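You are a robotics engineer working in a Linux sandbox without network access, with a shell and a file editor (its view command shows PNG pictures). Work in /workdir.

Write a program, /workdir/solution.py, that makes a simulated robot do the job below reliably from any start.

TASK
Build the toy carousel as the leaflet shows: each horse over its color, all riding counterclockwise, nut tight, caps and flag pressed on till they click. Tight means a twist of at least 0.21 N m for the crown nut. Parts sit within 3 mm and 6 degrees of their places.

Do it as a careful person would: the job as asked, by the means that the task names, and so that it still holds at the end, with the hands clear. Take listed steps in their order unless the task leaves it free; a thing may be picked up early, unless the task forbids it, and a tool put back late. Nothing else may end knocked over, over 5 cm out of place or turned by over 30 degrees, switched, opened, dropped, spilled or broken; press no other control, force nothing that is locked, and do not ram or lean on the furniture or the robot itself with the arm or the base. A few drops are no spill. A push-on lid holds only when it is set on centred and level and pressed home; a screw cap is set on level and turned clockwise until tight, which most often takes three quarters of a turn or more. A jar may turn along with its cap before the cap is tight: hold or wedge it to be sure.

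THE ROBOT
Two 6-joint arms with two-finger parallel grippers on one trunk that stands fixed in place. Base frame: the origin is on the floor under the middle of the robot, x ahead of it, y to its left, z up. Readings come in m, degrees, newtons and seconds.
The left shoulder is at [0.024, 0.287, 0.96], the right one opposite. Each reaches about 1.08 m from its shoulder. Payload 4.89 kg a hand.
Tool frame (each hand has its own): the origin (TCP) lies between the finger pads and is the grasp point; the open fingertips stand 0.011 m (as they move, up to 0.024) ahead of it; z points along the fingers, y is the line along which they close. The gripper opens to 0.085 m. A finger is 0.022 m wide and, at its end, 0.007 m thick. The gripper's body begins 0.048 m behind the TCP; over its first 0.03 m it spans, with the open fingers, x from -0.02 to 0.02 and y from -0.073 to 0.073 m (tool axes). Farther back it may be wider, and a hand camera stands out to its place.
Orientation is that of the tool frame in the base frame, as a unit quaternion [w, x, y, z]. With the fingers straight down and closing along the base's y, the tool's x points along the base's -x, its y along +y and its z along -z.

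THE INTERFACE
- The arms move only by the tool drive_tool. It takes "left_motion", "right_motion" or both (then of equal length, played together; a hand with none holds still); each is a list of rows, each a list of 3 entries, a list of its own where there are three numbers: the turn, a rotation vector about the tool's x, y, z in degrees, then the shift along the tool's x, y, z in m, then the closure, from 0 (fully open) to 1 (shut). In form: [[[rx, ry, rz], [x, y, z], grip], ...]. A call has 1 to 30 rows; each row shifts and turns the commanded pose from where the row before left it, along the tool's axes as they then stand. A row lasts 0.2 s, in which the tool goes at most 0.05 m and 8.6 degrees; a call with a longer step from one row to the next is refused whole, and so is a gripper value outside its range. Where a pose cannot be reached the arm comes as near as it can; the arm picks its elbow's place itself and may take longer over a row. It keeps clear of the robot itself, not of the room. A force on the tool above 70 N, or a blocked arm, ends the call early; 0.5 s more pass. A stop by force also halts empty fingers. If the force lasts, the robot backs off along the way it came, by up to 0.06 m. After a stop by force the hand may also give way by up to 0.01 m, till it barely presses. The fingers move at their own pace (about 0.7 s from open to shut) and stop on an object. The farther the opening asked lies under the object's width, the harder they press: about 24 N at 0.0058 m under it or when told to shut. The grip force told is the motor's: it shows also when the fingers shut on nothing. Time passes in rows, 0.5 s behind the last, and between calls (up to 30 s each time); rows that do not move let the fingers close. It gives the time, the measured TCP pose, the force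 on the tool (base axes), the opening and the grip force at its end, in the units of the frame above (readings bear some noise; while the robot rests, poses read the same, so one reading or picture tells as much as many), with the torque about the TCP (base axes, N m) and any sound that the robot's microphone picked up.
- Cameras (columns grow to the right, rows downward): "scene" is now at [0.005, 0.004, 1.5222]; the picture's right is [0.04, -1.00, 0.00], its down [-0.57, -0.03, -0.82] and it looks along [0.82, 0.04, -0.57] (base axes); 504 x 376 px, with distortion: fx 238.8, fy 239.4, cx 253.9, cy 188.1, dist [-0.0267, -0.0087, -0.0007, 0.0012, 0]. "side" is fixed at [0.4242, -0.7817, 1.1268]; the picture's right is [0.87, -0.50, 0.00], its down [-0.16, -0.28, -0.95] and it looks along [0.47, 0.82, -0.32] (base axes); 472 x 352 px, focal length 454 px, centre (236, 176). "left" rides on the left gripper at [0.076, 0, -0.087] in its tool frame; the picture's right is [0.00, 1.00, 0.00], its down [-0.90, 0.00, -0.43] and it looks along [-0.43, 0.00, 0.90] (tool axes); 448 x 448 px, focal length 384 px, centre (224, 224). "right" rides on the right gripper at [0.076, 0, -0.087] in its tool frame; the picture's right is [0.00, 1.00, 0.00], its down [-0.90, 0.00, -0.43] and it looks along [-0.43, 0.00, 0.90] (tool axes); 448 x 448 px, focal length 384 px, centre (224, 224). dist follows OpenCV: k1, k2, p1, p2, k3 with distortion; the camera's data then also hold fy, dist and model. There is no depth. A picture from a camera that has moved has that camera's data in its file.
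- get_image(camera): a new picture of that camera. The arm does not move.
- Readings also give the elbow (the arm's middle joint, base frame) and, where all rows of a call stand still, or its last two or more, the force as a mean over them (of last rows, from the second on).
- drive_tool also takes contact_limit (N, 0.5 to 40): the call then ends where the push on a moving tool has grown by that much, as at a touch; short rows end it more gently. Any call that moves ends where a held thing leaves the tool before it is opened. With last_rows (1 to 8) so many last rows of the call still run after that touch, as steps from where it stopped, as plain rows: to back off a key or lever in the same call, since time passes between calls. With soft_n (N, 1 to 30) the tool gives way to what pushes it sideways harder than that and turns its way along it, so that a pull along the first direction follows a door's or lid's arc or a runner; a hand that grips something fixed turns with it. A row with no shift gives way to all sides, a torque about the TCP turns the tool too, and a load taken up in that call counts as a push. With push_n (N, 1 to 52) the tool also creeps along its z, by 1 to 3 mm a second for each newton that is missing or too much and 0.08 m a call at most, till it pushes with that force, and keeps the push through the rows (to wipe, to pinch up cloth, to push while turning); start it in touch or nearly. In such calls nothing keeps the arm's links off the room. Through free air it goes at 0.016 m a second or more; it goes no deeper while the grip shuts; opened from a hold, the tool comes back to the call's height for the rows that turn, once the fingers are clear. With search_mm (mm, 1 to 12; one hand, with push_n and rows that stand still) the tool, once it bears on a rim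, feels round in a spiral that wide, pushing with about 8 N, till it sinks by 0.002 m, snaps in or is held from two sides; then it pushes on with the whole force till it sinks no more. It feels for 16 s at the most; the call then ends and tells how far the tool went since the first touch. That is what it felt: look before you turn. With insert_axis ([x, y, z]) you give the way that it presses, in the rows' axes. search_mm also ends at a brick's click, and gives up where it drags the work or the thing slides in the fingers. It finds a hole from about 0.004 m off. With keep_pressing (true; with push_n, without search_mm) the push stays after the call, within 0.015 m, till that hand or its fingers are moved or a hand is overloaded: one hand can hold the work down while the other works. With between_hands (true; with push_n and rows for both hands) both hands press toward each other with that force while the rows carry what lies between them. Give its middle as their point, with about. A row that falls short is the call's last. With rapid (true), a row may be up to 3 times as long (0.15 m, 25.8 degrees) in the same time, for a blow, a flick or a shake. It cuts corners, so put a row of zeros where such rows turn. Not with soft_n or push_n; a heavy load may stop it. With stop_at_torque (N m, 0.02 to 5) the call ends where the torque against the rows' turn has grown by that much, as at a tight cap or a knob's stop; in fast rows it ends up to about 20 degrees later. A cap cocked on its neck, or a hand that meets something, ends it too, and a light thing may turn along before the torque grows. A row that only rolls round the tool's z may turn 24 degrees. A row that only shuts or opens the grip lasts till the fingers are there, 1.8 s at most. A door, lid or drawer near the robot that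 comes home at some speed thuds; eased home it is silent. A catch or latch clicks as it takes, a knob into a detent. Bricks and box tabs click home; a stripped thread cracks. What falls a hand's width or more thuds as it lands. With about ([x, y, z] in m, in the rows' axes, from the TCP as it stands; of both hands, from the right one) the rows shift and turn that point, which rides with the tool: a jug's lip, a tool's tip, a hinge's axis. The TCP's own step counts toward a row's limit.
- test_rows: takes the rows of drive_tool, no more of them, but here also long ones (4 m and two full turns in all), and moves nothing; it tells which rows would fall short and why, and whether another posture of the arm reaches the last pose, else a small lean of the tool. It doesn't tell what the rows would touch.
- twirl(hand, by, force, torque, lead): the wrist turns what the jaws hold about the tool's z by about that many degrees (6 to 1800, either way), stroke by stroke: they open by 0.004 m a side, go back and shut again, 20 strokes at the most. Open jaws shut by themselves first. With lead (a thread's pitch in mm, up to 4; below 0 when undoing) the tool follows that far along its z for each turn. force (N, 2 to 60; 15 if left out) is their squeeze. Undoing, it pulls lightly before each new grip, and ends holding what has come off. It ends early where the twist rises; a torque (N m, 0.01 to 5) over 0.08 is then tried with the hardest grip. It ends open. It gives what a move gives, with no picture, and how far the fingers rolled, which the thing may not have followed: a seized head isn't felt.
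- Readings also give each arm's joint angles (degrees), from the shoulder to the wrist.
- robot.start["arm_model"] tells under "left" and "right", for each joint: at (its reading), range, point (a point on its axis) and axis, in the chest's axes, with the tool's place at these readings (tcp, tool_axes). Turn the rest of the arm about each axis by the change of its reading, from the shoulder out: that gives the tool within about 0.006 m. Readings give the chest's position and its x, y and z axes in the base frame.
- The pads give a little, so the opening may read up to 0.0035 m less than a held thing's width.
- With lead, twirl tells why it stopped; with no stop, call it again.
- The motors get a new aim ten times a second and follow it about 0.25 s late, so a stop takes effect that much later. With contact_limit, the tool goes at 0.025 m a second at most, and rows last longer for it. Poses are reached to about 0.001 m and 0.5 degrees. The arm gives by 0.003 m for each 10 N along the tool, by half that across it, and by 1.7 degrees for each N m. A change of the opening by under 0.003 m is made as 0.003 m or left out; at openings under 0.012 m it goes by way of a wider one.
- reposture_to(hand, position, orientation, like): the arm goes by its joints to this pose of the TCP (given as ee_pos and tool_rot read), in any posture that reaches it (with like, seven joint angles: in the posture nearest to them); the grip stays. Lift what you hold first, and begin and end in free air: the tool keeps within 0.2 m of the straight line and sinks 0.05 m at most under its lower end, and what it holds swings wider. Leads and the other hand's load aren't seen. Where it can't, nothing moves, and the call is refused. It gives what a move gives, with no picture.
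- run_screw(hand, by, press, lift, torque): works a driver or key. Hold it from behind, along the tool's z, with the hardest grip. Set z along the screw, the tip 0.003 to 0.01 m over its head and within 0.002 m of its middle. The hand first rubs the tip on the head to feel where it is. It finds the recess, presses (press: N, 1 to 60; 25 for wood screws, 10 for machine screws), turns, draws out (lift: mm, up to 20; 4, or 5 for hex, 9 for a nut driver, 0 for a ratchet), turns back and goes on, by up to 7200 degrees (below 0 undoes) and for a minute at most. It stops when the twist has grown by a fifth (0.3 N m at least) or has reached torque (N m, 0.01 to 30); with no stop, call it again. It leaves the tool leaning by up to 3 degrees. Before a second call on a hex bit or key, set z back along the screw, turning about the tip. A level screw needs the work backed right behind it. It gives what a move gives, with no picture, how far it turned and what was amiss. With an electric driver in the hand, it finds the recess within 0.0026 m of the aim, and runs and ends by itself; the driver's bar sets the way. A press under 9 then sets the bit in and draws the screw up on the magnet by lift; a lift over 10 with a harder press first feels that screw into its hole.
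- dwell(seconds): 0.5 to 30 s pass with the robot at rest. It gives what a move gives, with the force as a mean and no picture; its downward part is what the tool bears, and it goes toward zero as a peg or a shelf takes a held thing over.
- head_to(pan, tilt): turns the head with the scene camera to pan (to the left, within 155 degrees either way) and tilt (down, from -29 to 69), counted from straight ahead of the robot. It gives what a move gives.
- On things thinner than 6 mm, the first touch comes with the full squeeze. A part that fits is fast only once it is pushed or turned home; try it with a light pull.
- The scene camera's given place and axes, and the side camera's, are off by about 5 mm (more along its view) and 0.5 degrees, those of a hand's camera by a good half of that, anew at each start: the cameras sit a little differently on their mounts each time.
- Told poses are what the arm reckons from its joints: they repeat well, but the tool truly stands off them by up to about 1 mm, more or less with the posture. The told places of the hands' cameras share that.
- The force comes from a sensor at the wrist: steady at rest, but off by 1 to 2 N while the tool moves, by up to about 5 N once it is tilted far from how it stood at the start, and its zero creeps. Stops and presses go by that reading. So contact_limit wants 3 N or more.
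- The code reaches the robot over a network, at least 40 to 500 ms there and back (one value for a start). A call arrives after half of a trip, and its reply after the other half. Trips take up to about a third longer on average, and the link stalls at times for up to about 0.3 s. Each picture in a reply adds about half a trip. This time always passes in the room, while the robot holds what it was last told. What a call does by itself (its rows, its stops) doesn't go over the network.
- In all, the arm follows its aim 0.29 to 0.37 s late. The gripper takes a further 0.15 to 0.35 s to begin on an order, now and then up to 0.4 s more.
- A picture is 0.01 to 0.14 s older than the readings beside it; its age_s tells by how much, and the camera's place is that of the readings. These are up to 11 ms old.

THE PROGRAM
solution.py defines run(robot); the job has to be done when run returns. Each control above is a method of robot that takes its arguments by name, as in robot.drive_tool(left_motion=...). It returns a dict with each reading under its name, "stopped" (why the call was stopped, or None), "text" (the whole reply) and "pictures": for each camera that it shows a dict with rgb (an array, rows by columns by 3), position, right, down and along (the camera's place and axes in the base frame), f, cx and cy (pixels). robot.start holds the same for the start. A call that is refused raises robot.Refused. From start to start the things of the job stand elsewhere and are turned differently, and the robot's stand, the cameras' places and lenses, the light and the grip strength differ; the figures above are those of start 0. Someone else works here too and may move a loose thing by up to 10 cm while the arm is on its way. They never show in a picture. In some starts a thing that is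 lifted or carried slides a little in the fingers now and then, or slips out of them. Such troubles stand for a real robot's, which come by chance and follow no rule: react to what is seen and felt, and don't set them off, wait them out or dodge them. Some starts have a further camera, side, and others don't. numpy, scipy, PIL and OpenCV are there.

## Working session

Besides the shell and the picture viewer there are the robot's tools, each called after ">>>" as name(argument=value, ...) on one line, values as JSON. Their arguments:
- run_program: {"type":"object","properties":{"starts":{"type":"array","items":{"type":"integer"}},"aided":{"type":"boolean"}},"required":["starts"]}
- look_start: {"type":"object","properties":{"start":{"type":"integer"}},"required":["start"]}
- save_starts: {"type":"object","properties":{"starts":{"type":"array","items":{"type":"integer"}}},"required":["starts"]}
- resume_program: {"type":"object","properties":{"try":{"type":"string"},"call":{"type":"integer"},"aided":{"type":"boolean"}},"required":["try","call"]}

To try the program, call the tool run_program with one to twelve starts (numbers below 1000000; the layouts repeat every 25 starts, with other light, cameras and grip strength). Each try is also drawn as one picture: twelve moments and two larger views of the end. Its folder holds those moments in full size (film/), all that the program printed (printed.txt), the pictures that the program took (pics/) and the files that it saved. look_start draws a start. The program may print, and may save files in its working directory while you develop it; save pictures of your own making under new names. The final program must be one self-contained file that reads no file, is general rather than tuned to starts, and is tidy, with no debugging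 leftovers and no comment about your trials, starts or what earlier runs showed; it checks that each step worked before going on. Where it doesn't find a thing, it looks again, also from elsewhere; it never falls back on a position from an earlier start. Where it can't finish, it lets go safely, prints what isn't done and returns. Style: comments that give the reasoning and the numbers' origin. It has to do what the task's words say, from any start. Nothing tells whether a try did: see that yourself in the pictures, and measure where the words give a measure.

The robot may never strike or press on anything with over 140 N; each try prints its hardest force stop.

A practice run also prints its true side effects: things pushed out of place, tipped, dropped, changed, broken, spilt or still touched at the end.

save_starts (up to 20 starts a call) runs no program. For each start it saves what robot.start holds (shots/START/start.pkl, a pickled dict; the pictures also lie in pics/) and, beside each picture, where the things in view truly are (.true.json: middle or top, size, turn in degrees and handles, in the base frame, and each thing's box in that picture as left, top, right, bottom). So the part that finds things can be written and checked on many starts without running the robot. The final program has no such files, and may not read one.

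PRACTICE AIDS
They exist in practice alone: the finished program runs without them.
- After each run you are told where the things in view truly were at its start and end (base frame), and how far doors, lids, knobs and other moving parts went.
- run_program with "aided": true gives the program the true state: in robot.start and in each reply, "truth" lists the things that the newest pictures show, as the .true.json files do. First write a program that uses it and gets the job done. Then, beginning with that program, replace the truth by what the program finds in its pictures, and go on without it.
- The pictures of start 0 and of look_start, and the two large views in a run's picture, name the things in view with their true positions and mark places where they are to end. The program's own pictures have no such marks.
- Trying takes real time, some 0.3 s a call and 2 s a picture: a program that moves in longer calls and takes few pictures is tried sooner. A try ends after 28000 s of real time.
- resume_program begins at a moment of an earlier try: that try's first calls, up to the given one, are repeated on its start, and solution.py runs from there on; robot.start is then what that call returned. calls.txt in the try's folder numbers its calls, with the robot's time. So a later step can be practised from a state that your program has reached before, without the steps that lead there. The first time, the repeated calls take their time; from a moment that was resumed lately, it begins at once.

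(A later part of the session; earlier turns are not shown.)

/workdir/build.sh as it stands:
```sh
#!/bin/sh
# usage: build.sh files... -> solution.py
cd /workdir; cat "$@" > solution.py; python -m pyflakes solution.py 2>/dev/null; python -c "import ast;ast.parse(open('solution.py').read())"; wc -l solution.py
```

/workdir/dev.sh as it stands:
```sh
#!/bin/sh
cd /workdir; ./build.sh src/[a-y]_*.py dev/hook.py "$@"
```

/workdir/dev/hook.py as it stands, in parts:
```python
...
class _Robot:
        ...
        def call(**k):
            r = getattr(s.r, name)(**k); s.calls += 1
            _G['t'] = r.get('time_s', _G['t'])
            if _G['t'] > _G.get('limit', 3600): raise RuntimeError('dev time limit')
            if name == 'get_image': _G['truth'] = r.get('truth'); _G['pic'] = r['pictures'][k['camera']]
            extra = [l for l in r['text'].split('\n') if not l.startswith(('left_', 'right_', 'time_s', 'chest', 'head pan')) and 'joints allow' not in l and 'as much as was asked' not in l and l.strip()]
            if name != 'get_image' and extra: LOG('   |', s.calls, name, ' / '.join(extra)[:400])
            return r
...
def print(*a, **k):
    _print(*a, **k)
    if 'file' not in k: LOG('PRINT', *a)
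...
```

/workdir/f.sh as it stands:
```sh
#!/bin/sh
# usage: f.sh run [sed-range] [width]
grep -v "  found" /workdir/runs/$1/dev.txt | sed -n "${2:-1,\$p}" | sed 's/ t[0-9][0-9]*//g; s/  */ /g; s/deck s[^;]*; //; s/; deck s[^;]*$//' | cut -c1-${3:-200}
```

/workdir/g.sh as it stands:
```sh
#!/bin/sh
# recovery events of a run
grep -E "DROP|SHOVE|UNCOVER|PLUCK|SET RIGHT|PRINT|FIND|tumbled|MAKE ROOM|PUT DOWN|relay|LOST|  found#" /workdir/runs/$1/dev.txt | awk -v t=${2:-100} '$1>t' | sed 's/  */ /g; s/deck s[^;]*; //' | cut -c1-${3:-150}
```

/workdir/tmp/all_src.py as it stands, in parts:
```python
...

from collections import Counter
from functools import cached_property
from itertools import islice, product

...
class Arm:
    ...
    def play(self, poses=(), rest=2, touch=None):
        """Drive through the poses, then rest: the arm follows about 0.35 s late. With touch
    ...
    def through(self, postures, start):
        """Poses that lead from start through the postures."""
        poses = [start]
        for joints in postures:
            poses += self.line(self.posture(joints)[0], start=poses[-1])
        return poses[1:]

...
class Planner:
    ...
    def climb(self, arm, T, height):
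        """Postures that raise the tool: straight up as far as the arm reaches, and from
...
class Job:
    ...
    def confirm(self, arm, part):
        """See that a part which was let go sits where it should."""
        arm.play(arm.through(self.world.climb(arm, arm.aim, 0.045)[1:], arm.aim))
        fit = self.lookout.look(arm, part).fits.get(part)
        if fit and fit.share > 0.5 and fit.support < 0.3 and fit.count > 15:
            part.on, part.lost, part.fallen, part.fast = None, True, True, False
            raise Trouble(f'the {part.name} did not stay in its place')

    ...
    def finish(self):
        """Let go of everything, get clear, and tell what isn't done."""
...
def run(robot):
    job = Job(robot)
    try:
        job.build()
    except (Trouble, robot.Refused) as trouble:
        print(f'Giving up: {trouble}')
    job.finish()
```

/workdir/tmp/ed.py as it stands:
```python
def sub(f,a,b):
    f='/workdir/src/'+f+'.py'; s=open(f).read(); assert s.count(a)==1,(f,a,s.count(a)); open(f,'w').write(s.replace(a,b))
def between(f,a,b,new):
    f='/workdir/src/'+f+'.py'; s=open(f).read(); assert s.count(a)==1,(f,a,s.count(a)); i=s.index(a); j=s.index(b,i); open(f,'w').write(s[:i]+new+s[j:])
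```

View /workdir/tmp/a.png

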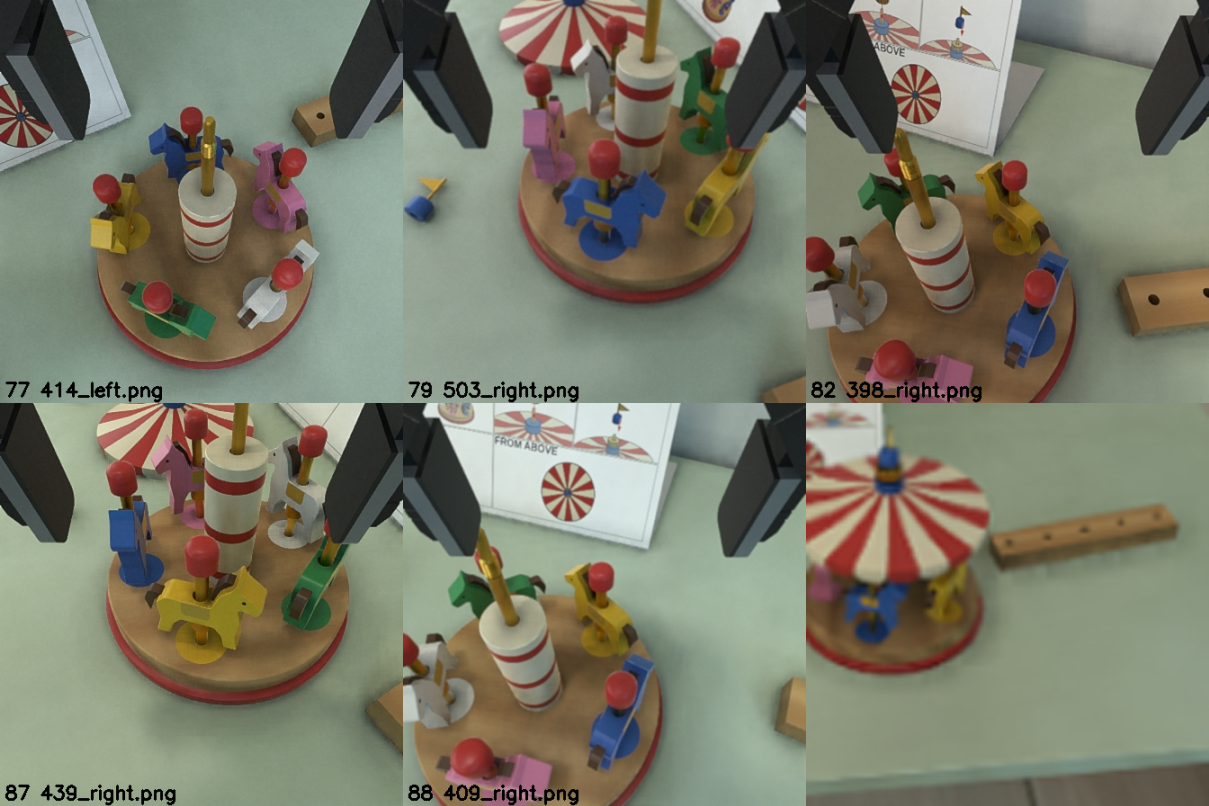

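```bash
cd /workdir/tmp; cat > e3.py <<'EOF'
from ed import *
sub('a_geom',"from collections import Counter\n","from collections import Counter\nfrom contextlib import suppress\n")
sub('g_job',"""        arm.play(arm.through(self.world.climb(arm, arm.aim, 0.045)[1:], arm.aim))
        fit =""","""        # Fingertips that pressed on a part may pass for holding it, so leaving it ends the call.
        with suppress(Trouble):
            arm.play(arm.through(self.world.climb(arm, arm.aim, 0.045)[1:], arm.aim))
        fit =""")
sub('g_job',"""        print(f'Giving up: {trouble}')
    job.finish()""","""        print(f'Giving up: {trouble}')
    finally:
        job.finish()""")
EOF
python e3.py; cd ..; sed -i 's/^_ODDS = .*/_ODDS = dict(column=0.2, pole=0.06, horse=0.1, cap=0.1, canopy=0.15, nut=0.25, flag=0.2)/' dev/drops.py; ./dev.sh dev/drops.py
```

```text
2445 solution.py
```

>>> run_program(starts=[89,90,91,92,93,94,95,96,97,98], aided=true)

```text
start 89: the program ran to its end; ended at 1332 s after 484 calls; force stops 0; side effects: none; picture: runs/026_start89/film.png
truly, at the start (base frame, m): carousel deck middle [0.84, 0.098, 0.843], turned 103.0 degrees; center column middle [0.636, 0.165, 0.792], turned 167.0 degrees; horse pole middle [0.899, -0.086, 0.799], turned -153.0 degrees; carousel horse middle [0.707, -0.093, 0.772], turned -123.0 degrees; horse pole middle [0.92, -0.129, 0.799], turned -153.0 degrees; carousel horse middle [0.818, -0.092, 0.772], turned -54.0 degrees; horse pole middle [0.942, -0.172, 0.799], turned -153.0 degrees; carousel horse middle [0.652, -0.27, 0.772], turned 55.0 degrees; horse pole middle [0.963, -0.214, 0.799], turned -153.0 degrees; carousel horse middle [0.734, -0.249, 0.772], turned -116.0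 degrees; horse pole middle [0.985, -0.257, 0.799], turned -153.0 degrees; carousel horse middle [0.828, -0.182, 0.772], turned 76.0 degrees; striped canopy middle [0.855, 0.456, 0.768], turned 102.0 degrees; pole cap middle [0.615, -0.043, 0.748], turned -159.0 degrees; pole cap middle [0.635, -0.338, 0.748], turned 116.0 degrees; pole cap middle [0.834, -0.304, 0.748], turned -168.0 degrees
truly, at the end (base frame, m): carousel deck middle [0.84, 0.098, 0.843], turned 103.0 degrees; carousel horse middle [0.773, 0.126, 0.816], turned -113.0 degrees; carousel horse middle [0.793, 0.044, 0.816], turned -41.0 degrees; striped canopy middle [0.839, 0.098, 0.892], turned 73.0 degrees; crown nut middle [0.84, 0.098, 0.926], turned 49.0 degrees; carousel flag middle [0.838, 0.106, 0.958], turned 102.0 degrees
Trouble: the yellow horse slipped out of the fingers

start 90: the program ran to its end; ended at 1755 s after 402 calls; force stops 0; side effects: cs flag on the floor; picture: runs/026_start90/film.png
truly, at the start (base frame, m): carousel deck middle [0.859, -0.056, 0.843], turned 80.0 degrees; center column middle [0.639, 0.121, 0.792], turned 146.0 degrees; horse pole middle [1.012, -0.275, 0.799], turned 148.0 degrees; carousel horse middle [0.633, -0.205, 0.772], turned -121.0 degrees; horse pole middle [0.987, -0.316, 0.799], turned 148.0 degrees; carousel horse middle [0.752, -0.288, 0.772], turned -106.0 degrees; horse pole middle [0.962, -0.356, 0.799], turned 148.0 degrees; carousel horse middle [0.691, -0.41, 0.772], turned 91.0 degrees; horse pole middle [0.937, -0.397, 0.799], turned 148.0 degrees; carousel horse middle [0.744, -0.399, 0.772], turned -91.0 degrees; horse pole middle [0.912, -0.438, 0.799], turned 148.0 degrees; carousel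 horse middle [0.841, -0.272, 0.772], turned 98.0 degrees; striped canopy middle [0.845, 0.271, 0.768], turned -97.0 degrees; pole cap middle [0.646, 0.029, 0.748], turned -84.0 degrees; pole cap middle [0.646, -0.275, 0.748], turned -66.0 degrees; pole cap middle [0.646, -0.408, 0.748], turned 33.0 degrees
truly, at the end (base frame, m): carousel deck middle [0.859, -0.056, 0.843], turned 80.0 degrees; center column middle [0.767, 0.111, 0.758], turned 103.0 degrees; horse pole middle [1.012, -0.275, 0.799], turned 148.0 degrees; carousel horse middle [0.633, -0.205, 0.772], turned -121.0 degrees; horse pole middle [0.987, -0.316, 0.799], turned 148.0 degrees; carousel horse middle [0.752, -0.288, 0.772], turned -106.0 degrees; horse pole middle [0.962, -0.356, 0.799], turned 148.0 degrees; carousel horse middle [0.691, -0.41, 0.772], turned 91.0 degrees; horse pole middle [0.937, -0.397, 0.799], turned 148.0 degrees; carousel horse middle [0.744, -0.399, 0.772], turned -91.0 degrees; horse pole middle [0.912, -0.438, 0.799], turned 148.0 degrees; carousel horse middle [0.841, -0.272, 0.772], turned 98.0 degrees; striped canopy middle [0.845, 0.271, 0.768], turned -97.0 degrees; pole cap middle [0.646, 0.029, 0.748], turned -84.0 degrees; pole cap middle [0.646, -0.275, 0.748], turned -66.0 degrees; pole cap middle [0.646, -0.408, 0.748], turned 33.0 degrees
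Trouble: dropped on purpose
Trouble: the flag was not found
Trouble: the flag was not found
Trouble: the flag was not found
Trouble: the flag was not found
Trouble: the flag was not found
Trouble: the flag was not found
Trouble: the flag was not found
Trouble: the flag was not found
Trouble: the flag was not found
Trouble: the flag was not found
Trouble: the flag was not found
Giving up: the flag was not found
Not done: column (1 of 1).
Not done: pole (5 of 5).
Not done: horse (5 of 5).
Not done: cap (5 of 5).
Not done: canopy (1 of 1).
Not done: nut (1 of 1).
Not done: flag (1 of 1).

start 91: the program ran to its end; ended at 2960 s after 801 calls; force stops 0; side effects: cs flag on the floor; picture: runs/026_start91/film.png
truly, at the start (base frame, m): carousel deck middle [0.793, 0.064, 0.843], turned 1.0 degrees; center column middle [0.754, 0.468, 0.792], turned 122.0 degrees; horse pole middle [0.893, -0.182, 0.799], turned -174.0 degrees; carousel horse middle [0.623, -0.094, 0.772], turned -105.0 degrees; horse pole middle [0.898, -0.23, 0.799], turned -174.0 degrees; carousel horse middle [0.754, -0.098, 0.772], turned -88.0 degrees; horse pole middle [0.903, -0.277, 0.799], turned -174.0 degrees; carousel horse middle [0.786, -0.228, 0.772], turned 94.0 degrees; horse pole middle [0.907, -0.325, 0.799], turned -174.0 degrees; carousel horse middle [0.804, -0.365, 0.772], turned -98.0 degrees; horse pole middle [0.912, -0.373, 0.799], turned -174.0 degrees; carousel horse middle [0.72, -0.229, 0.772], turned 65.0 degrees; striped canopy middle [0.849, 0.311, 0.768], turned -95.0 degrees; pole cap middle [0.726, -0.308, 0.748], turned -35.0 degrees; pole cap middle [0.664, -0.149, 0.748], turned 0.0 degrees; pole cap middle [0.928, -0.026, 0.748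], turned 107.0 degrees
truly, at the end (base frame, m): carousel deck middle [0.793, 0.064, 0.843], turned 1.0 degrees; horse pole middle [0.862, 0.043, 0.804], turned -137.0 degrees; carousel horse middle [0.795, -0.008, 0.816], turned 1.0 degrees; carousel horse middle [0.862, 0.043, 0.816], turned 73.0 degrees; horse pole middle [0.794, -0.008, 0.804], turned -148.0 degrees; carousel horse middle [0.75, 0.121, 0.816], turned -142.0 degrees; carousel horse middle [0.726, 0.04, 0.816], turned -71.0 degrees; striped canopy middle [0.793, 0.064, 0.892], turned -110.0 degrees; crown nut middle [0.793, 0.064, 0.926], turned 65.0 degrees; carousel flag middle [0.36, -0.087, 0.009], turned 98.0 degrees
Trouble: dropped on purpose
Trouble: the flag was not found
Trouble: the flag was not found
Trouble: the flag was not found
Trouble: the flag was not found
Trouble: the flag was not found
Trouble: the flag was not found
Trouble: the flag was not found
Trouble: the flag was not found
Trouble: the flag was not found
Trouble: the flag was not found
Trouble: the flag was not found
Giving up: the flag was not found
Not done: flag (1 of 1).

start 92: the program ran to its end; ended at 1147 s after 452 calls; force stops 0; side effects: none; picture: runs/026_start92/film.png
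truly, at the start (base frame, m): carousel deck middle [0.783, -0.066, 0.843], turned 96.0 degrees; center column middle [0.642, 0.371, 0.792], turned -81.0 degrees; horse pole middle [1.064, -0.25, 0.799], turned 143.0 degrees; carousel horse middle [0.713, -0.242, 0.772], turned -81.0 degrees; horse pole middle [1.035, -0.289, 0.799], turned 143.0 degrees; carousel horse middle [0.762, -0.269, 0.772], turned -71.0 degrees; horse pole middle [1.006, -0.327, 0.799], turned 143.0 degrees; carousel horse middle [0.707, -0.415, 0.772], turned 108.0 degrees; horse pole middle [0.977, -0.365, 0.799], turned 143.0 degrees; carousel horse middle [0.77, -0.365, 0.772], turned -114.0 degrees; horse pole middle [0.948, -0.404, 0.799], turned 143.0 degrees; carousel horse middle [0.848, -0.262, 0.772], turned 66.0 degrees; striped canopy middle [0.811, 0.202, 0.768], turned -80.0 degrees; pole cap middle [0.616, -0.164, 0.748], turned 10.0 degrees; pole cap middle [0.886, -0.327, 0.748], turned 155.0 degrees; pole cap middle [0.812, -0.477, 0.748], turned 174.0 degrees
truly, at the end (base frame, m): carousel deck middle [0.782, -0.065, 0.843], turned 96.0 degrees; center column middle [0.781, -0.065, 0.822], turned -134.0 degrees; horse pole middle [0.719, -0.03, 0.804], turned 153.0 degrees; carousel horse middle [0.853, -0.057, 0.816], turned 98.0 degrees; horse pole middle [0.729, -0.114, 0.804], turned 149.0 degrees; carousel horse middle [0.796, 0.005, 0.816], turned 166.0 degrees; horse pole middle [0.797, 0.005, 0.804], turned -174.0 degrees; carousel horse middle [0.719, -0.03, 0.816], turned -120.0 degrees; horse pole middle [0.812, -0.131, 0.804], turned 134.0 degrees; carousel horse middle [0.729, -0.114, 0.816], turned -50.0 degrees; carousel horse middle [0.812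, -0.131, 0.816], turned 24.0 degrees; striped canopy middle [0.782, -0.065, 0.892], turned -114.0 degrees; pole cap middle [0.796, 0.005, 0.857], turned -105.0 degrees; pole cap middle [0.853, -0.057, 0.857], turned -131.0 degrees; crown nut middle [0.782, -0.065, 0.926], turned -83.0 degrees; carousel flag middle [0.781, -0.057, 0.958], turned 97.0 degrees

start 93: the program ran to its end; ended at 1531 s after 593 calls; force stops 0; side effects: none; picture: runs/026_start93/film.png
truly, at the start (base frame, m): carousel deck middle [0.825, 0.083, 0.843], turned -80.0 degrees; center column middle [0.642, 0.415, 0.792], turned 156.0 degrees; horse pole middle [0.927, -0.079, 0.799], turned 180.0 degrees; carousel horse middle [0.717, -0.129, 0.772], turned -92.0 degrees; horse pole middle [0.927, -0.127, 0.799], turned 180.0 degrees; carousel horse middle [0.825, -0.094, 0.772], turned -100.0 degrees; horse pole middle [0.927, -0.175, 0.799], turned 180.0 degrees; carousel horse middle [0.638, -0.128, 0.772], turned 126.0 degrees; horse pole middle [0.927, -0.223, 0.799], turned 180.0 degrees; carousel horse middle [0.762, -0.177, 0.772], turned -84.0 degrees; horse pole middle [0.927, -0.271, 0.799], turned 180.0 degrees; carousel horse middle [0.864, -0.231, 0.772], turned 69.0 degrees; striped canopy middle [0.816, 0.428, 0.768], turned 73.0 degrees; pole cap middle [0.868, -0.119, 0.748], turned -164.0 degrees; pole cap middle [0.674, 0.006, 0.748], turned 54.0 degrees; pole cap middle [0.733, -0.291, 0.748], turned 86.0 degrees
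truly, at the end (base frame, m): carousel deck middle [0.825, 0.083, 0.843], turned -80.0 degrees; center column middle [0.824, 0.083, 0.822], turned 137.0 degrees; carousel horse middle [0.754, 0.07, 0.816], turned -78.0 degrees; horse pole middle [0.754, 0.07, 0.804], turned -138.0 degrees; carousel horse middle [0.815, 0.011, 0.816], turned -8.0 degrees; carousel horse middle [0.89, 0.052, 0.816], turned 64.0 degrees; horse pole middle [0.815, 0.012, 0.804], turned -158.0 degrees; carousel horse middle [0.875, 0.135, 0.816], turned 136.0 degrees; carousel horse middle [0.791, 0.146, 0.816], turned -152.0 degrees; striped canopy middle [0.825, 0.083, 0.892], turned 52.0 degrees; pole cap middle [0.754, 0.07, 0.857], turned 93.0 degrees; pole cap middle [0.815, 0.012, 0.857], turned -14.0 degrees; crown nut middle [0.825, 0.083, 0.926], turned 17.0 degrees; carousel flag middle [0.826, 0.075, 0.958], turned -80.0 degrees
Trouble: dropped on purpose
Trouble: the cap slipped out of the fingers
Trouble: the cap is not where it was
Trouble: dropped on purpose

start 94: the program ran to its end; ended at 1761 s after 628 calls; force stops 0; side effects: none; picture: runs/026_start94/film.png
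truly, at the start (base frame, m): carousel deck middle [0.817, 0.051, 0.843], turned -95.0 degrees; center column middle [0.693, 0.243, 0.792], turned -106.0 degrees; horse pole middle [0.915, -0.18, 0.799], turned 178.0 degrees; carousel horse middle [0.713, -0.182, 0.772], turned -75.0 degrees; horse pole middle [0.914, -0.228, 0.799], turned 178.0 degrees; carousel horse middle [0.823, -0.135, 0.772], turned -101.0 degrees; horse pole middle [0.912, -0.276, 0.799], turned 178.0 degrees; carousel horse middle [0.776, -0.294, 0.772], turned 96.0 degrees; horse pole middle [0.91, -0.324, 0.799], turned 178.0 degrees; carousel horse middle [0.829, -0.383, 0.772], turned -113.0 degrees; horse pole middle [0.908, -0.372, 0.799], turned 178.0 degrees; carousel horse middle [0.835, -0.235, 0.772], turned 60.0 degrees; striped canopy middle [0.859, 0.298, 0.768], turned 174.0 degrees; pole cap middle [0.633, -0.334, 0.748], turned 161.0 degrees; pole cap middle [0.677, 0.015, 0.748], turned -167.0 degrees; pole cap middle [0.726, -0.119, 0.748], turned 86.0 degrees
truly, at the end (base frame, m): carousel deck middle [0.816, 0.051, 0.843], turned -95.0 degrees; center column middle [0.816, 0.051, 0.822], turned -120.0 degrees; carousel horse middle [0.745, 0.057, 0.816], turned -95.0 degrees; horse pole middle [0.8, 0.121, 0.804], turned -139.0 degrees; carousel horse middle [0.789, -0.015, 0.816], turned -23.0 degrees; horse pole middle [0.745, 0.057, 0.804], turned 137.0 degrees; carousel horse middle [0.878, 0.089, 0.816], turned 121.0 degrees; carousel horse middle [0.8, 0.121, 0.816], turned -168.0 degrees; striped canopy middle [0.816, 0.051, 0.892], turned 154.0 degrees; crown nut middle [0.816, 0.051, 0.926], turned -19.0 degrees; carousel flag middle [0.816, 0.043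, 0.958], turned -96.0 degrees
Trouble: dropped on purpose
Trouble: the pole slipped out of the fingers
Trouble: the fingers missed the pole
Trouble: dropped on purpose
Trouble: dropped on purpose
Trouble: dropped on purpose

start 95: the program ran to its end; ended at 615 s after 275 calls; force stops 0; side effects: none; picture: runs/026_start95/film.png
truly, at the start (base frame, m): carousel deck middle [0.849, 0.065, 0.843], turned -108.0 degrees; center column middle [0.66, 0.375, 0.792], turned 107.0 degrees; horse pole middle [0.903, -0.137, 0.799], turned -172.0 degrees; carousel horse middle [0.624, -0.081, 0.772], turned -90.0 degrees; horse pole middle [0.91, -0.185, 0.799], turned -172.0 degrees; carousel horse middle [0.765, -0.191, 0.772], turned -90.0 degrees; horse pole middle [0.917, -0.232, 0.799], turned -172.0 degrees; carousel horse middle [0.674, -0.226, 0.772], turned 109.0 degrees; horse pole middle [0.924, -0.28, 0.799], turned -172.0 degrees; carousel horse middle [0.844, -0.389, 0.772], turned -96.0 degrees; horse pole middle [0.931, -0.327, 0.799], turned -172.0 degrees; carousel horse middle [0.744, -0.283, 0.772], turned 93.0 degrees; striped canopy middle [0.86, 0.345, 0.768], turned -165.0 degrees; pole cap middle [0.639, -0.402, 0.748], turned -64.0 degrees; pole cap middle [0.784, -0.348, 0.748], turned 161.0 degrees; pole cap middle [0.675, 0.057, 0.748], turned 68.0 degrees
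truly, at the end (base frame, m): carousel deck middle [0.849, 0.065, 0.843], turned -108.0 degrees; center column middle [0.849, 0.065, 0.822], turned 73.0 degrees; horse pole middle [0.917, 0.087, 0.804], turned 156.0 degrees; carousel horse middle [0.624, -0.081, 0.772], turned -90.0 degrees; horse pole middle [1.088, -0.094, 0.747], turned -161.0 degrees; carousel horse middle [0.765, -0.191, 0.772], turned -90.0 degrees; horse pole middle [0.892, 0.007, 0.804], turned -124.0 degrees; carousel horse middle [0.674, -0.226, 0.772], turned 109.0 degrees; horse pole middle [0.849, 0.137, 0.804], turned -120.0 degrees; carousel horse middle [0.844, -0.389, 0.772], turned -96.0 degrees; horse pole middle [0.807, 0.006, 0.804], turned -146.0 degrees; carousel horse middle [0.744, -0.283, 0.772], turned 93.0 degrees; striped canopy middle [0.86, 0.345, 0.768], turned -165.0 degrees; pole cap middle [0.639, -0.402, 0.748], turned -64.0 degrees; pole cap middle [0.784, -0.348, 0.748], turned 161.0 degrees; pole cap middle [0.675, 0.057, 0.748], turned 68.0 degrees
Trouble: dropped on purpose
Trouble: no way was found to bring a pole to its place
Trouble: no way was found to bring a pole to its place
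Trouble: no way was found to bring a pole to its place
Trouble: no way was found to bring a pole to its place
Trouble: no way was found to bring a pole to its place
Trouble: no way was found to bring a pole to its place
Trouble: no way was found to bring a pole to its place
Trouble: no way was found to bring a pole to its place
Trouble: no way was found to bring a pole to its place
Trouble: no way was found to bring a pole to its place
Trouble: no way was found to bring a pole to its place
Trouble: no way was found to bring a pole to its place
Giving up: no way was found to bring a pole to its place
Not done: pole (1 of 5).
Not done: horse (5 of 5).
Not done: cap (5 of 5).
Not done: canopy (1 of 1).
Not done: nut (1 of 1).
Not done: flag (1 of 1).

start 96: the program crashed; ended at 3625 s after 684 calls; force stops 0; side effects: none; picture: runs/026_start96/film.png
truly, at the start (base frame, m): carousel deck middle [0.816, 0.059, 0.843], turned -91.0 degrees; center column middle [0.638, 0.256, 0.792], turned -21.0 degrees; horse pole middle [0.925, -0.144, 0.799], turned 176.0 degrees; carousel horse middle [0.748, -0.204, 0.772], turned -93.0 degrees; horse pole middle [0.922, -0.192, 0.799], turned 176.0 degrees; carousel horse middle [0.768, -0.109, 0.772], turned -112.0 degrees; horse pole middle [0.918, -0.24, 0.799], turned 176.0 degrees; carousel horse middle [0.789, -0.346, 0.772], turned 111.0 degrees; horse pole middle [0.915, -0.288, 0.799], turned 176.0 degrees; carousel horse middle [0.835, -0.365, 0.772], turned -86.0 degrees; horse pole middle [0.912, -0.336, 0.799], turned 176.0 degrees; carousel horse middle [0.854, -0.154, 0.772], turned 97.0 degrees; striped canopy middle [0.848, 0.364, 0.768], turned 84.0 degrees; pole cap middle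 [0.628, -0.092, 0.748], turned 173.0 degrees; pole cap middle [0.666, 0.021, 0.748], turned -26.0 degrees; pole cap middle [0.643, -0.223, 0.748], turned 103.0 degrees
truly, at the end (base frame, m): carousel deck middle [0.87, 0.09, 0.843], turned -90.0 degrees; center column middle [0.87, 0.09, 0.822], turned 6.0 degrees; horse pole middle [0.929, 0.132, 0.804], turned 166.0 degrees; carousel horse middle [0.748, -0.204, 0.772], turned -93.0 degrees; horse pole middle [0.798, 0.091, 0.804], turned -140.0 degrees; carousel horse middle [0.768, -0.109, 0.772], turned -112.0 degrees; horse pole middle [0.848, 0.022, 0.804], turned -148.0 degrees; carousel horse middle [0.811, -0.395, 0.772], turned 113.0 degrees; horse pole middle [0.848, 0.159, 0.804], turned -162.0 degrees; carousel horse middle [0.835, -0.365, 0.772], turned -86.0 degrees; horse pole middle [0.928, 0.048, 0.804], turned -126.0 degrees; carousel horse middle [0.854, -0.154, 0.772], turned 97.0 degrees; striped canopy middle [0.848, 0.364, 0.768], turned 84.0 degrees; pole cap middle [0.628, -0.092, 0.748], turned 173.0 degrees; pole cap middle [0.666, 0.021, 0.748], turned -26.0 degrees; pole cap middle [0.643, -0.223, 0.748], turned 103.0 degrees
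      ~^^^^^^^^^^^^^^^
  File "solution.py", line 573, in play
    stop = self.note(self.robot.drive_tool(
                     ~~~~~~~~~~~~~~~~~~~~~^
        **{self.name + '_motion': [rows[i] for i in chunk]},
        ^^^^^^^^^^^^^^^^^^^^^^^^^^^^^^^^^^^^^^^^^^^^^^^^^^^^
        **({'contact_limit': touch} if touch else {})))
        ^^^^^^^^^^^^^^^^^^^^^^^^^^^^^^^^^^^^^^^^^^^^^^
  File "solution.py", line 2374, in call
    if _G['t'] > _G.get('limit', 3600): raise RuntimeError('dev time limit')
                                        ^^^^^^^^^^^^^^^^^^^^^^^^^^^^^^^^^^^^
RuntimeError: dev time limit

During handling of the above exception, another exception occurred:

Traceback (most recent call last):
  File "solution.py", line 2416, in run
    _G['robot'] = r = _Robot(robot); _run(r); LOG('END cpu %.0f' % _time.process_time())
                                     ~~~~^^^
  File "solution.py", line 2345, in run
    job.finish()
    ~~~~~~~~~~^^
  File "solution.py", line 2328, in finish
    self.world.park(arm)
    ~~~~~~~~~~~~~~~^^^^^
  File "solution.py", line 1438, in park
    self.travel(arm, tool_at(place), arm.opening)
    ~~~~~~~~~~~^^^^^^^^^^^^^^^^^^^^^^^^^^^^^^^^^^
  File "solution.py", line 1448, in travel
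    arm.play(rising + onward)
    ~~~~~~~~^^^^^^^^^^^^^^^^^
  File "solution.py", line 2430, in _dropping
    if _G.get('drop') is not arm or len(poses) < 3 or not arm.load: return _play0(arm, poses, rest, touch)
                                                                           ~~~~~~^^^^^^^^^^^^^^^^^^^^^^^^^
  File "solution.py", line 2358, in g
    t = _time.process_time(); r = f(self, *a, **k)
                                  ~^^^^^^^^^^^^^^^
  File "solution.py", line 573, in play
    stop = self.note(self.robot.drive_tool(
                     ~~~~~~~~~~~~~~~~~~~~~^
  File "solution.py", line 2374, in call
    if _G['t'] > _G.get('limit', 3600): raise RuntimeError('dev time limit')
                                        ^^^^^^^^^^^^^^^^^^^^^^^^^^^^^^^^^^^^
RuntimeError: dev time limit

start 97: the program ran to its end; ended at 1421 s after 532 calls; force stops 0; side effects: none; picture: runs/026_start97/film.png
truly, at the start (base frame, m): carousel deck middle [0.837, 0.077, 0.843], turned -86.0 degrees; center column middle [0.657, 0.413, 0.792], turned 50.0 degrees; horse pole middle [0.953, -0.074, 0.799], turned 174.0 degrees; carousel horse middle [0.698, -0.113, 0.772], turned -61.0 degrees; horse pole middle [0.948, -0.122, 0.799], turned 174.0 degrees; carousel horse middle [0.802, -0.107, 0.772], turned -113.0 degrees; horse pole middle [0.943, -0.17, 0.799], turned 174.0 degrees; carousel horse middle [0.777, -0.279, 0.772], turned 106.0 degrees; horse pole middle [0.938, -0.217, 0.799], turned 174.0 degrees; carousel horse middle [0.824, -0.3, 0.772], turned -90.0 degrees; horse pole middle [0.932, -0.265, 0.799], turned 174.0 degrees; carousel horse middle [0.866, -0.107, 0.772], turned 82.0 degrees; striped canopy middle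 [0.828, 0.445, 0.768], turned 95.0 degrees; pole cap middle [0.701, -0.233, 0.748], turned -122.0 degrees; pole cap middle [0.876, -0.352, 0.748], turned 21.0 degrees; pole cap middle [0.856, -0.234, 0.748], turned -12.0 degrees
truly, at the end (base frame, m): carousel deck middle [0.837, 0.077, 0.843], turned -86.0 degrees; center column middle [0.837, 0.077, 0.822], turned 38.0 degrees; carousel horse middle [0.765, 0.072, 0.816], turned -87.0 degrees; horse pole middle [0.765, 0.072, 0.804], turned -147.0 degrees; carousel horse middle [0.821, 0.007, 0.816], turned -13.0 degrees; carousel horse middle [0.899, 0.039, 0.816], turned 58.0 degrees; horse pole middle [0.82, 0.007, 0.804], turned -172.0 degrees; carousel horse middle [0.892, 0.123, 0.816], turned 131.0 degrees; horse pole middle [0.898, 0.039, 0.804], turned 179.0 degrees; carousel horse middle [0.809, 0.145, 0.816], turned -157.0 degrees; striped canopy middle [0.837, 0.077, 0.892], turned 74.0 degrees; pole cap middle [0.82, 0.007, 0.857], turned 24.0 degrees; crown nut middle [0.837, 0.077, 0.926], turned 64.0 degrees; carousel flag middle [0.838, 0.069, 0.959], turned -87.0 degrees
Trouble: the flag did not stay in its place

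start 98: the program ran to its end; ended at 1192 s after 419 calls; force stops 0; side effects: cs column on the floor; picture: runs/026_start98/film.png
truly, at the start (base frame, m): carousel deck middle [0.861, -0.117, 0.843], turned 8.0 degrees; center column middle [0.632, -0.188, 0.792], turned -174.0 degrees; horse pole middle [0.953, -0.292, 0.799], turned -154.0 degrees; carousel horse middle [0.692, -0.343, 0.772], turned -59.0 degrees; horse pole middle [0.974, -0.335, 0.799], turned -154.0 degrees; carousel horse middle [0.862, -0.294, 0.772], turned -103.0 degrees; horse pole middle [0.995, -0.378, 0.799], turned -154.0 degrees; carousel horse middle [0.787, -0.337, 0.772], turned 87.0 degrees; horse pole middle [1.017, -0.421, 0.799], turned -154.0 degrees; carousel horse middle [0.845, -0.51, 0.772], turned -95.0 degrees; horse pole middle [1.038, -0.465, 0.799], turned -154.0 degrees; carousel horse middle [0.794, -0.449, 0.772], turned 94.0 degrees; striped canopy middle [0.854, 0.244, 0.768], turned 114.0 degrees; pole cap middle [0.662, -0.062, 0.748], turned 59.0 degrees; pole cap middle [0.704, -0.225, 0.748], turned -77.0 degrees; pole cap middle [0.72, -0.467, 0.748], turned -5.0 degrees
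truly, at the end (base frame, m): carousel deck middle [0.861, -0.117, 0.843], turned 8.0 degrees; center column middle [0.312, -0.09, 0.018], turned -22.0 degrees; horse pole middle [0.953, -0.292, 0.799], turned -154.0 degrees; carousel horse middle [0.692, -0.343, 0.772], turned -59.0 degrees; horse pole middle [0.974, -0.335, 0.799], turned -154.0 degrees; carousel horse middle [0.862, -0.294, 0.772], turned -103.0 degrees; horse pole middle [0.995, -0.378, 0.799], turned -154.0 degrees; carousel horse middle [0.787, -0.337, 0.772], turned 87.0 degrees; horse pole middle [1.017, -0.421, 0.799], turned -154.0 degrees; carousel horse middle [0.845, -0.51, 0.772], turned -95.0 degrees; horse pole middle [1.038, -0.465, 0.799], turned -154.0 degrees; carousel horse middle [0.794, -0.449, 0.772], turned 94.0 degrees; striped canopy middle [0.854, 0.244, 0.768], turned 114.0 degrees; pole cap middle [0.662, -0.062, 0.748], turned 59.0 degrees; pole cap middle [0.704, -0.225, 0.748], turned -77.0 degrees; pole cap middle [0.72, -0.467, 0.748], turned -5.0 degrees
Trouble: dropped on purpose
Trouble: the column was not found
Trouble: the column was not found
Trouble: the column was not found
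Trouble: the column was not found
Trouble: the column was not found
Trouble: the column was not found
Trouble: the column was not found
Trouble: the column was not found
Trouble: the column was not found
Trouble: the column was not found
Trouble: the column was not found
Giving up: the column was not found
Not done: column (1 of 1).
Not done: pole (5 of 5).
Not done: horse (5 of 5).
Not done: cap (5 of 5).
Not done: canopy (1 of 1).
Not done: nut (1 of 1).
Not done: flag (1 of 1).
```

```bash
cd /workdir; cp final_v1.py solution.py; sort runs/026_start96/printed.txt | grep -v "^ " | uniq -c | sort -rn | head -8; ./g.sh 026_start96 100 150 | head -40; echo ...; grep -E "PLAN|SHOVE|MAKE" runs/026_start96/dev.txt | sed 's/  */ /g' | cut -c1-110 | sed -n 1,45p
```

```text
      7 Trouble: the yellow horse was not found
      2 Trouble: dropped on purpose
      2 Traceback (most recent call last):
      2 RuntimeError: dev time limit
      2 
      1 During handling of the above exception, another exception occurred:
 102.4 PUT DOWN deck [871.1 91. 740.6]
 133.4 DROP column row 10 of 14 [852.5 125.4 939.3]
 133.4 PRINT Trouble: dropped on purpose
 137.5 FIND column
 155.9 tumbled#26 3 s0.93 a0.67 g0.92 h1.00 [852.3 106.5 875.5] l180 9s
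 155.9 found#26 column [852.3 106.5 770.5] lean 0 E[-0.7 0.5 1. ] t0
 398.1 DROP yellow horse row 3 of 16 [ 788.7 -346.4 783.7]
 398.1 PRINT Trouble: dropped on purpose
 402.2 FIND yellow horse
 440.2 tumbled#49 3 s0.22 a0.12 g0.47 h1.00 [ 789.6 -393.1 816.6] l154 29s
 495.8 tumbled#53 3 s0.16 a0.09 g0.40 h1.00 [ 811.8 -380.5 780.1] l57 35s
 579.0 tumbled#58 3 s0.14 a0.07 g0.53 h1.00 [ 795. -399.8 785.3] l31 32s
 679.7 tumbled#66 3 s0.24 a0.13 g0.38 h1.00 [ 815.1 -378.3 772. ] l63 32s
 742.1 tumbled#70 3 s0.21 a0.12 g0.47 h1.00 [ 790. -394.3 817.1] l154 33s
 802.0 tumbled#74 3 s0.16 a0.09 g0.41 h1.00 [ 812. -380.2 780.4] l57 32s
 835.5 PRINT Trouble: the yellow horse was not found
 835.5 FIND yellow horse
 866.6 tumbled#79 3 s0.17 a0.09 g0.51 h1.00 [ 796.2 -401.4 784.7] l34 30s
 922.1 tumbled#83 3 s0.17 a0.09 g0.53 h1.00 [ 798.2 -403.4 784.9] l31 26s
1000.1 tumbled#88 3 s0.22 a0.12 g0.44 h1.00 [ 790. -394.7 818.4] l157 31s
1094.9 tumbled#96 3 s0.19 a0.10 g0.35 h1.00 [ 816.3 -408.8 761.2] l34 34s
1155.3 tumbled#100 3 s0.27 a0.15 g0.45 h1.00 [ 785.7 -373.9 800.8] l102 30s
1215.3 tumbled#104 3 s0.17 a0.09 g0.40 h1.00 [ 813.4 -379.1 777.5] l58 31s
1248.8 PRINT Trouble: the yellow horse was not found
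1284.1 FIND yellow horse
1316.4 tumbled#117 3 s0.22 a0.12 g0.54 h1.00 [ 800.2 -432.1 790.5] l94 31s
1369.2 tumbled#121 3 s0.18 a0.09 g0.50 h1.00 [ 797. -401.2 785. ] l34 33s
1449.4 tumbled#126 3 s0.18 a0.08 g0.52 h1.00 [ 797.4 -402.2 784.7] l32 31s
1549.4 tumbled#134 3 s0.20 a0.11 g0.35 h1.00 [ 816.4 -408.4 761.1] l33 30s
1610.7 tumbled#138 3 s0.20 a0.11 g0.48 h1.00 [ 790.4 -394.3 816.6] l155 32s
1673.8 tumbled#142 3 s0.22 a0.12 g0.47 h1.00 [ 790.2 -393.6 816.3] l155 32s
1707.3 PRINT Trouble: the yellow horse was not found
1707.3 FIND yellow horse
1738.2 tumbled#147 3 s0.27 a0.15 g0.46 h1.00 [ 785.6 -373.8 800.8] l102 32s
1791.3 tumbled#151 3 s0.19 a0.10 g0.35 h1.00 [ 816.4 -408.4 761. ] l34 31s
1870.7 tumbled#156 3 s0.24 a0.13 g0.40 h1.00 [ 790.7 -393.9 818.4] l154 32s
1971.2 tumbled#164 3 s0.21 a0.12 g0.56 h1.00 [ 799.5 -434.5 791.7] l92 33s
2033.2 tumbled#168 3 s0.23 a0.13 g0.45 h1.00 [ 791.7 -392.8 813.8] l151 31s
2094.6 tumbled#172 3 s0.24 a0.12 g0.40 h1.00 [ 790. -394.3 818.9] l153 26s
2124.0 PRINT Trouble: the yellow horse was not found
...
 115.4 PLAN column None left cost 1.3 tilt 22/22 0.3s
 155.9 PLAN column None left cost 1.3 tilt 23/22 0.3s
 217.0 PLAN pole green left cost 3.4 tilt 38/37 2.9s
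 250.3 PLAN pole yellow right cost 1.8 tilt 22/22 0.9s
 286.5 PLAN pole white right cost 1.9 tilt 22/22 0.7s
 319.0 PLAN pole blue right cost 0.4 tilt 8/7 0.3s
 349.3 PLAN pole pink right cost 0.7 tilt 8/7 0.3s
 379.6 PLAN yellow horse yellow right cost 2.5 tilt 23/22 1.6s
```

```bash
cd /workdir; ./f.sh 026_start97 '1,$p' 200 | awk '$1>1230' | head -50; for s in 90 91 95 98; do echo == $s; ./g.sh 026_start$s 80 130 | grep -v "found#[12][0-9] " | head -7; done
```

```text
1233.8 look#101 l c460 0.1s *flag s0.87 h0.87 n96 d[ 0. -0.1 -0.5] l90.3
1240.0 touch z 770.8 F [-0.1 -0.3 0.9]
1243.3 FIND flag
1255.4 look#102 r c468 0.3s canopy s0.87 h0.72 n34 d[ 3. 0.8 -2. ] l0.0 E[ 2.7 -0.1 -2. ]
1281.7 tumbled#105 3 s0.99 a0.70 g0.89 h1.00 [649.7 20.4 750.4] l91 12s
1281.7 PLAN flag None right cost 12.5 relay tilt 53/38 7.2s
1311.3 look#106 r c480 0.2s flag s0.99 h1.00 n149 d[0. 0.8 0.5] l90.6
1317.7 picked w18.5
1317.7 PUT DOWN flag [660.8 -8.1 741.1]
1324.4 look#107 r c485 0.3s *flag s0.97 h0.90 n92 d[ 1.6 -0.6 -0.2] l0.8 ; canopy s0.00 h0.00 n0 d[0. 0. 0.] l0.0 E[ 2.7 -0.1 -2. ]
1330.3 touch z 765.5 F [-3.2 0. 2.2]
1333.6 PLAN flag None left cost 1.2 tilt 0/0 0.4s
1346.2 look#108 l c493 0.2s flag s0.97 h1.00 n122 d[ 1.7 -0.2 2.2] l0.0
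1352.8 picked w20.0
1361.0 look#109 l c499 0.4s *flag s0.89 h0.94 n128 d[ 0.6 -0.1 -0.4] l0.4 ; canopy s0.94 h0.84 n100 d[-2.8 -1.6 -0.1] l0.0 E[-0.1 -1.7 0.1]
1361.0 rod [0. 0. 0.]
1368.0 down4 free h 2.2 xy-entry [0.4 0.4] xy-seat [0.4 0.4] F [-0.2 -0.3 0.6]
1371.0 look#110 l c504 0.3s canopy s0.95 h0.85 n103 d[-0.2 -0.3 -0. ] l0.0 E[-0.3 -2. 0.1] ; flag s0.94 h1.00 n131 d[-0. 0.1 -0. ] l0.0
1371.0 PRESS flag
1376.8 look#111 l c508 0.5s canopy s0.99 h0.83 n101 d[-0.2 0. -0. ] l0.0 E[-0.5 -1.9 0.1] ; flag s0.93 h0.99 n104 d[-5.1 1.6 -0. ] l0.0
1382.1 touch z 978.1 F [-0.6 -0.6 1.3]
1383.7 push z 978.1 F [-0.2 -0.3 4.3]
1385.4 push z 978.0 F [-0.5 -0.4 9.3]
1387.0 push z 977.9 F [-0.8 0.4 12.7]
1388.6 push z 977.8 F [-1.5 0.8 16.1]
1390.3 | 515 drive_tool heard: snap
1390.3 push z 976.9 F [-1.8 0.8 19.3]
1391.9 | 516 drive_tool heard: pop
1391.9 look#112 l c517 1.6s canopy s0.99 h0.84 n101 d[0.3 0.1 0.1] l0.0 E[-1.2 -1.8 0.1] ; flag s0.06 h0.94 n84 d[0.3 0.1 0.1] l0.0
1391.9 PRINT Trouble: the flag did not stay in its place
1391.9 FIND flag
1400.5 look#113 l c521 0.2s canopy s0.93 h1.00 n127 d[ 0.5 0. -0.1] l0.0 E[-0.7 -1.7 0.1]
1400.5 PRESS flag
1407.6 look#114 l c525 0.5s canopy s0.99 h0.83 n101 d[-0.6 -0.2 0.1] l0.0 E[-1.3 -1.9 0.2] ; flag s0.92 h1.00 n101 d[-6.5 2.7 0.1] l0.0
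1413.0 touch z 978.1 F [ 0.2 -0.3 0.9]
1414.6 look#115 l c529 1.2s canopy s0.99 h0.86 n104 d[ 0. 0.1 -0.3] l0.0 E[-1.3 -1.8 -0.1] ; flag s0.74 h1.00 n100 d[ 1.2 12.4 -0.3] l0.0
1420.7 END cpu 169
== 90
 113.1 DROP column row 6 of 17 [735.4 69.4 835.5]
 113.1 PRINT Trouble: dropped on purpose
 117.2 FIND column
 121.1 look#22 l c54 1.2s flag s0.00 h1.00 n72 d[0. 0. 0.] l90.4 LOST
 136.1 tumbled#25 3 s0.97 a0.65 g0.90 h1.00 [716.2 99.2 760.2] l90 8s
 136.1 FIND flag
 256.8 PRINT Trouble: the flag was not found
== 91
1203.4 PLAN flag None left cost 12.3 relay tilt 7/8 25.6s
1244.1 PUT DOWN flag [631.4 -6.3 749.6]
1258.6 FIND flag
1289.5 tumbled#94 3 s0.97 a0.65 g0.87 h1.00 [630. -6. 749.3] l90 10s
1289.5 found#94 flag [630. -6. 749.] lean 90 
1289.5 PLAN flag None right cost 12.4 relay tilt 52/37 4.8s
1319.2 PUT DOWN flag [646.1 -27.1 742.2]
== 95
 178.9 DROP pole@yellow row 5 of 10 [ 910.2 -129.4 790. ]
 178.9 PRINT Trouble: dropped on purpose
 182.7 FIND pole@yellow
 196.5 tumbled#30 3 s0.93 a0.64 g0.94 h1.00 [1105.7 -143.7 747.2] l90 6s
 196.5 found#30 pole@yellow [1105.7 -143.7 746.7] lean 90 E[ 0.5 1.8 -0.7] t91
 286.9 SHOVE pole@yellow None
 286.9 MAKE ROOM pole@yellow ('cap', array([620. , 60. , 739.2])) 2s
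== 98
 110.8 DROP column row 5 of 14 [ 703.7 -168.9 823.8]
 110.8 PRINT Trouble: dropped on purpose
 114.8 FIND column
 196.7 PRINT Trouble: the column was not found
 196.7 FIND column
 278.1 PRINT Trouble: the column was not found
 313.2 FIND column
```

```bash
cd /workdir; grep -h "heard" runs/*/dev.txt | sed 's/.*heard/heard/; s/ \/.*//' | sort | uniq -c | sort -rn | head -20; grep -H "heard:.*pop" runs/*/dev.txt | cut -c1-140; echo; grep -H "left the tool" runs/*/dev.txt | grep PRINT | cut -c1-90; cd tmp; cat show.py | head -20; OMP_NUM_THREADS=1 python show.py 026_start97 110 111 112 113 114 115
```

```text
    272 heard: snap
     38 heard: thud
      4 heard: thud, thud
      3 heard: thud, thud, thud
      1 heard: pop
runs/026_start97/dev.txt:1391.9    | 516 drive_tool heard: pop

runs/018_start48/dev.txt:1547.2 PRINT Trouble: stopped in row 4 (right hand): the held thi
runs/022_start63/dev.txt:2019.5 PRINT Trouble: stopped in row 4 (right hand): the held thi
runs/024_start70/dev.txt:1477.3 PRINT Trouble: stopped in row 4 (right hand): the held thi
"""python show.py run n n n ..."""
from dat import *
S=states(sys.argv[1]); ns=[int(a) for a in sys.argv[2:]]
montage([restore(S[n])[3].rgb for n in ns],min(len(ns),3))
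```

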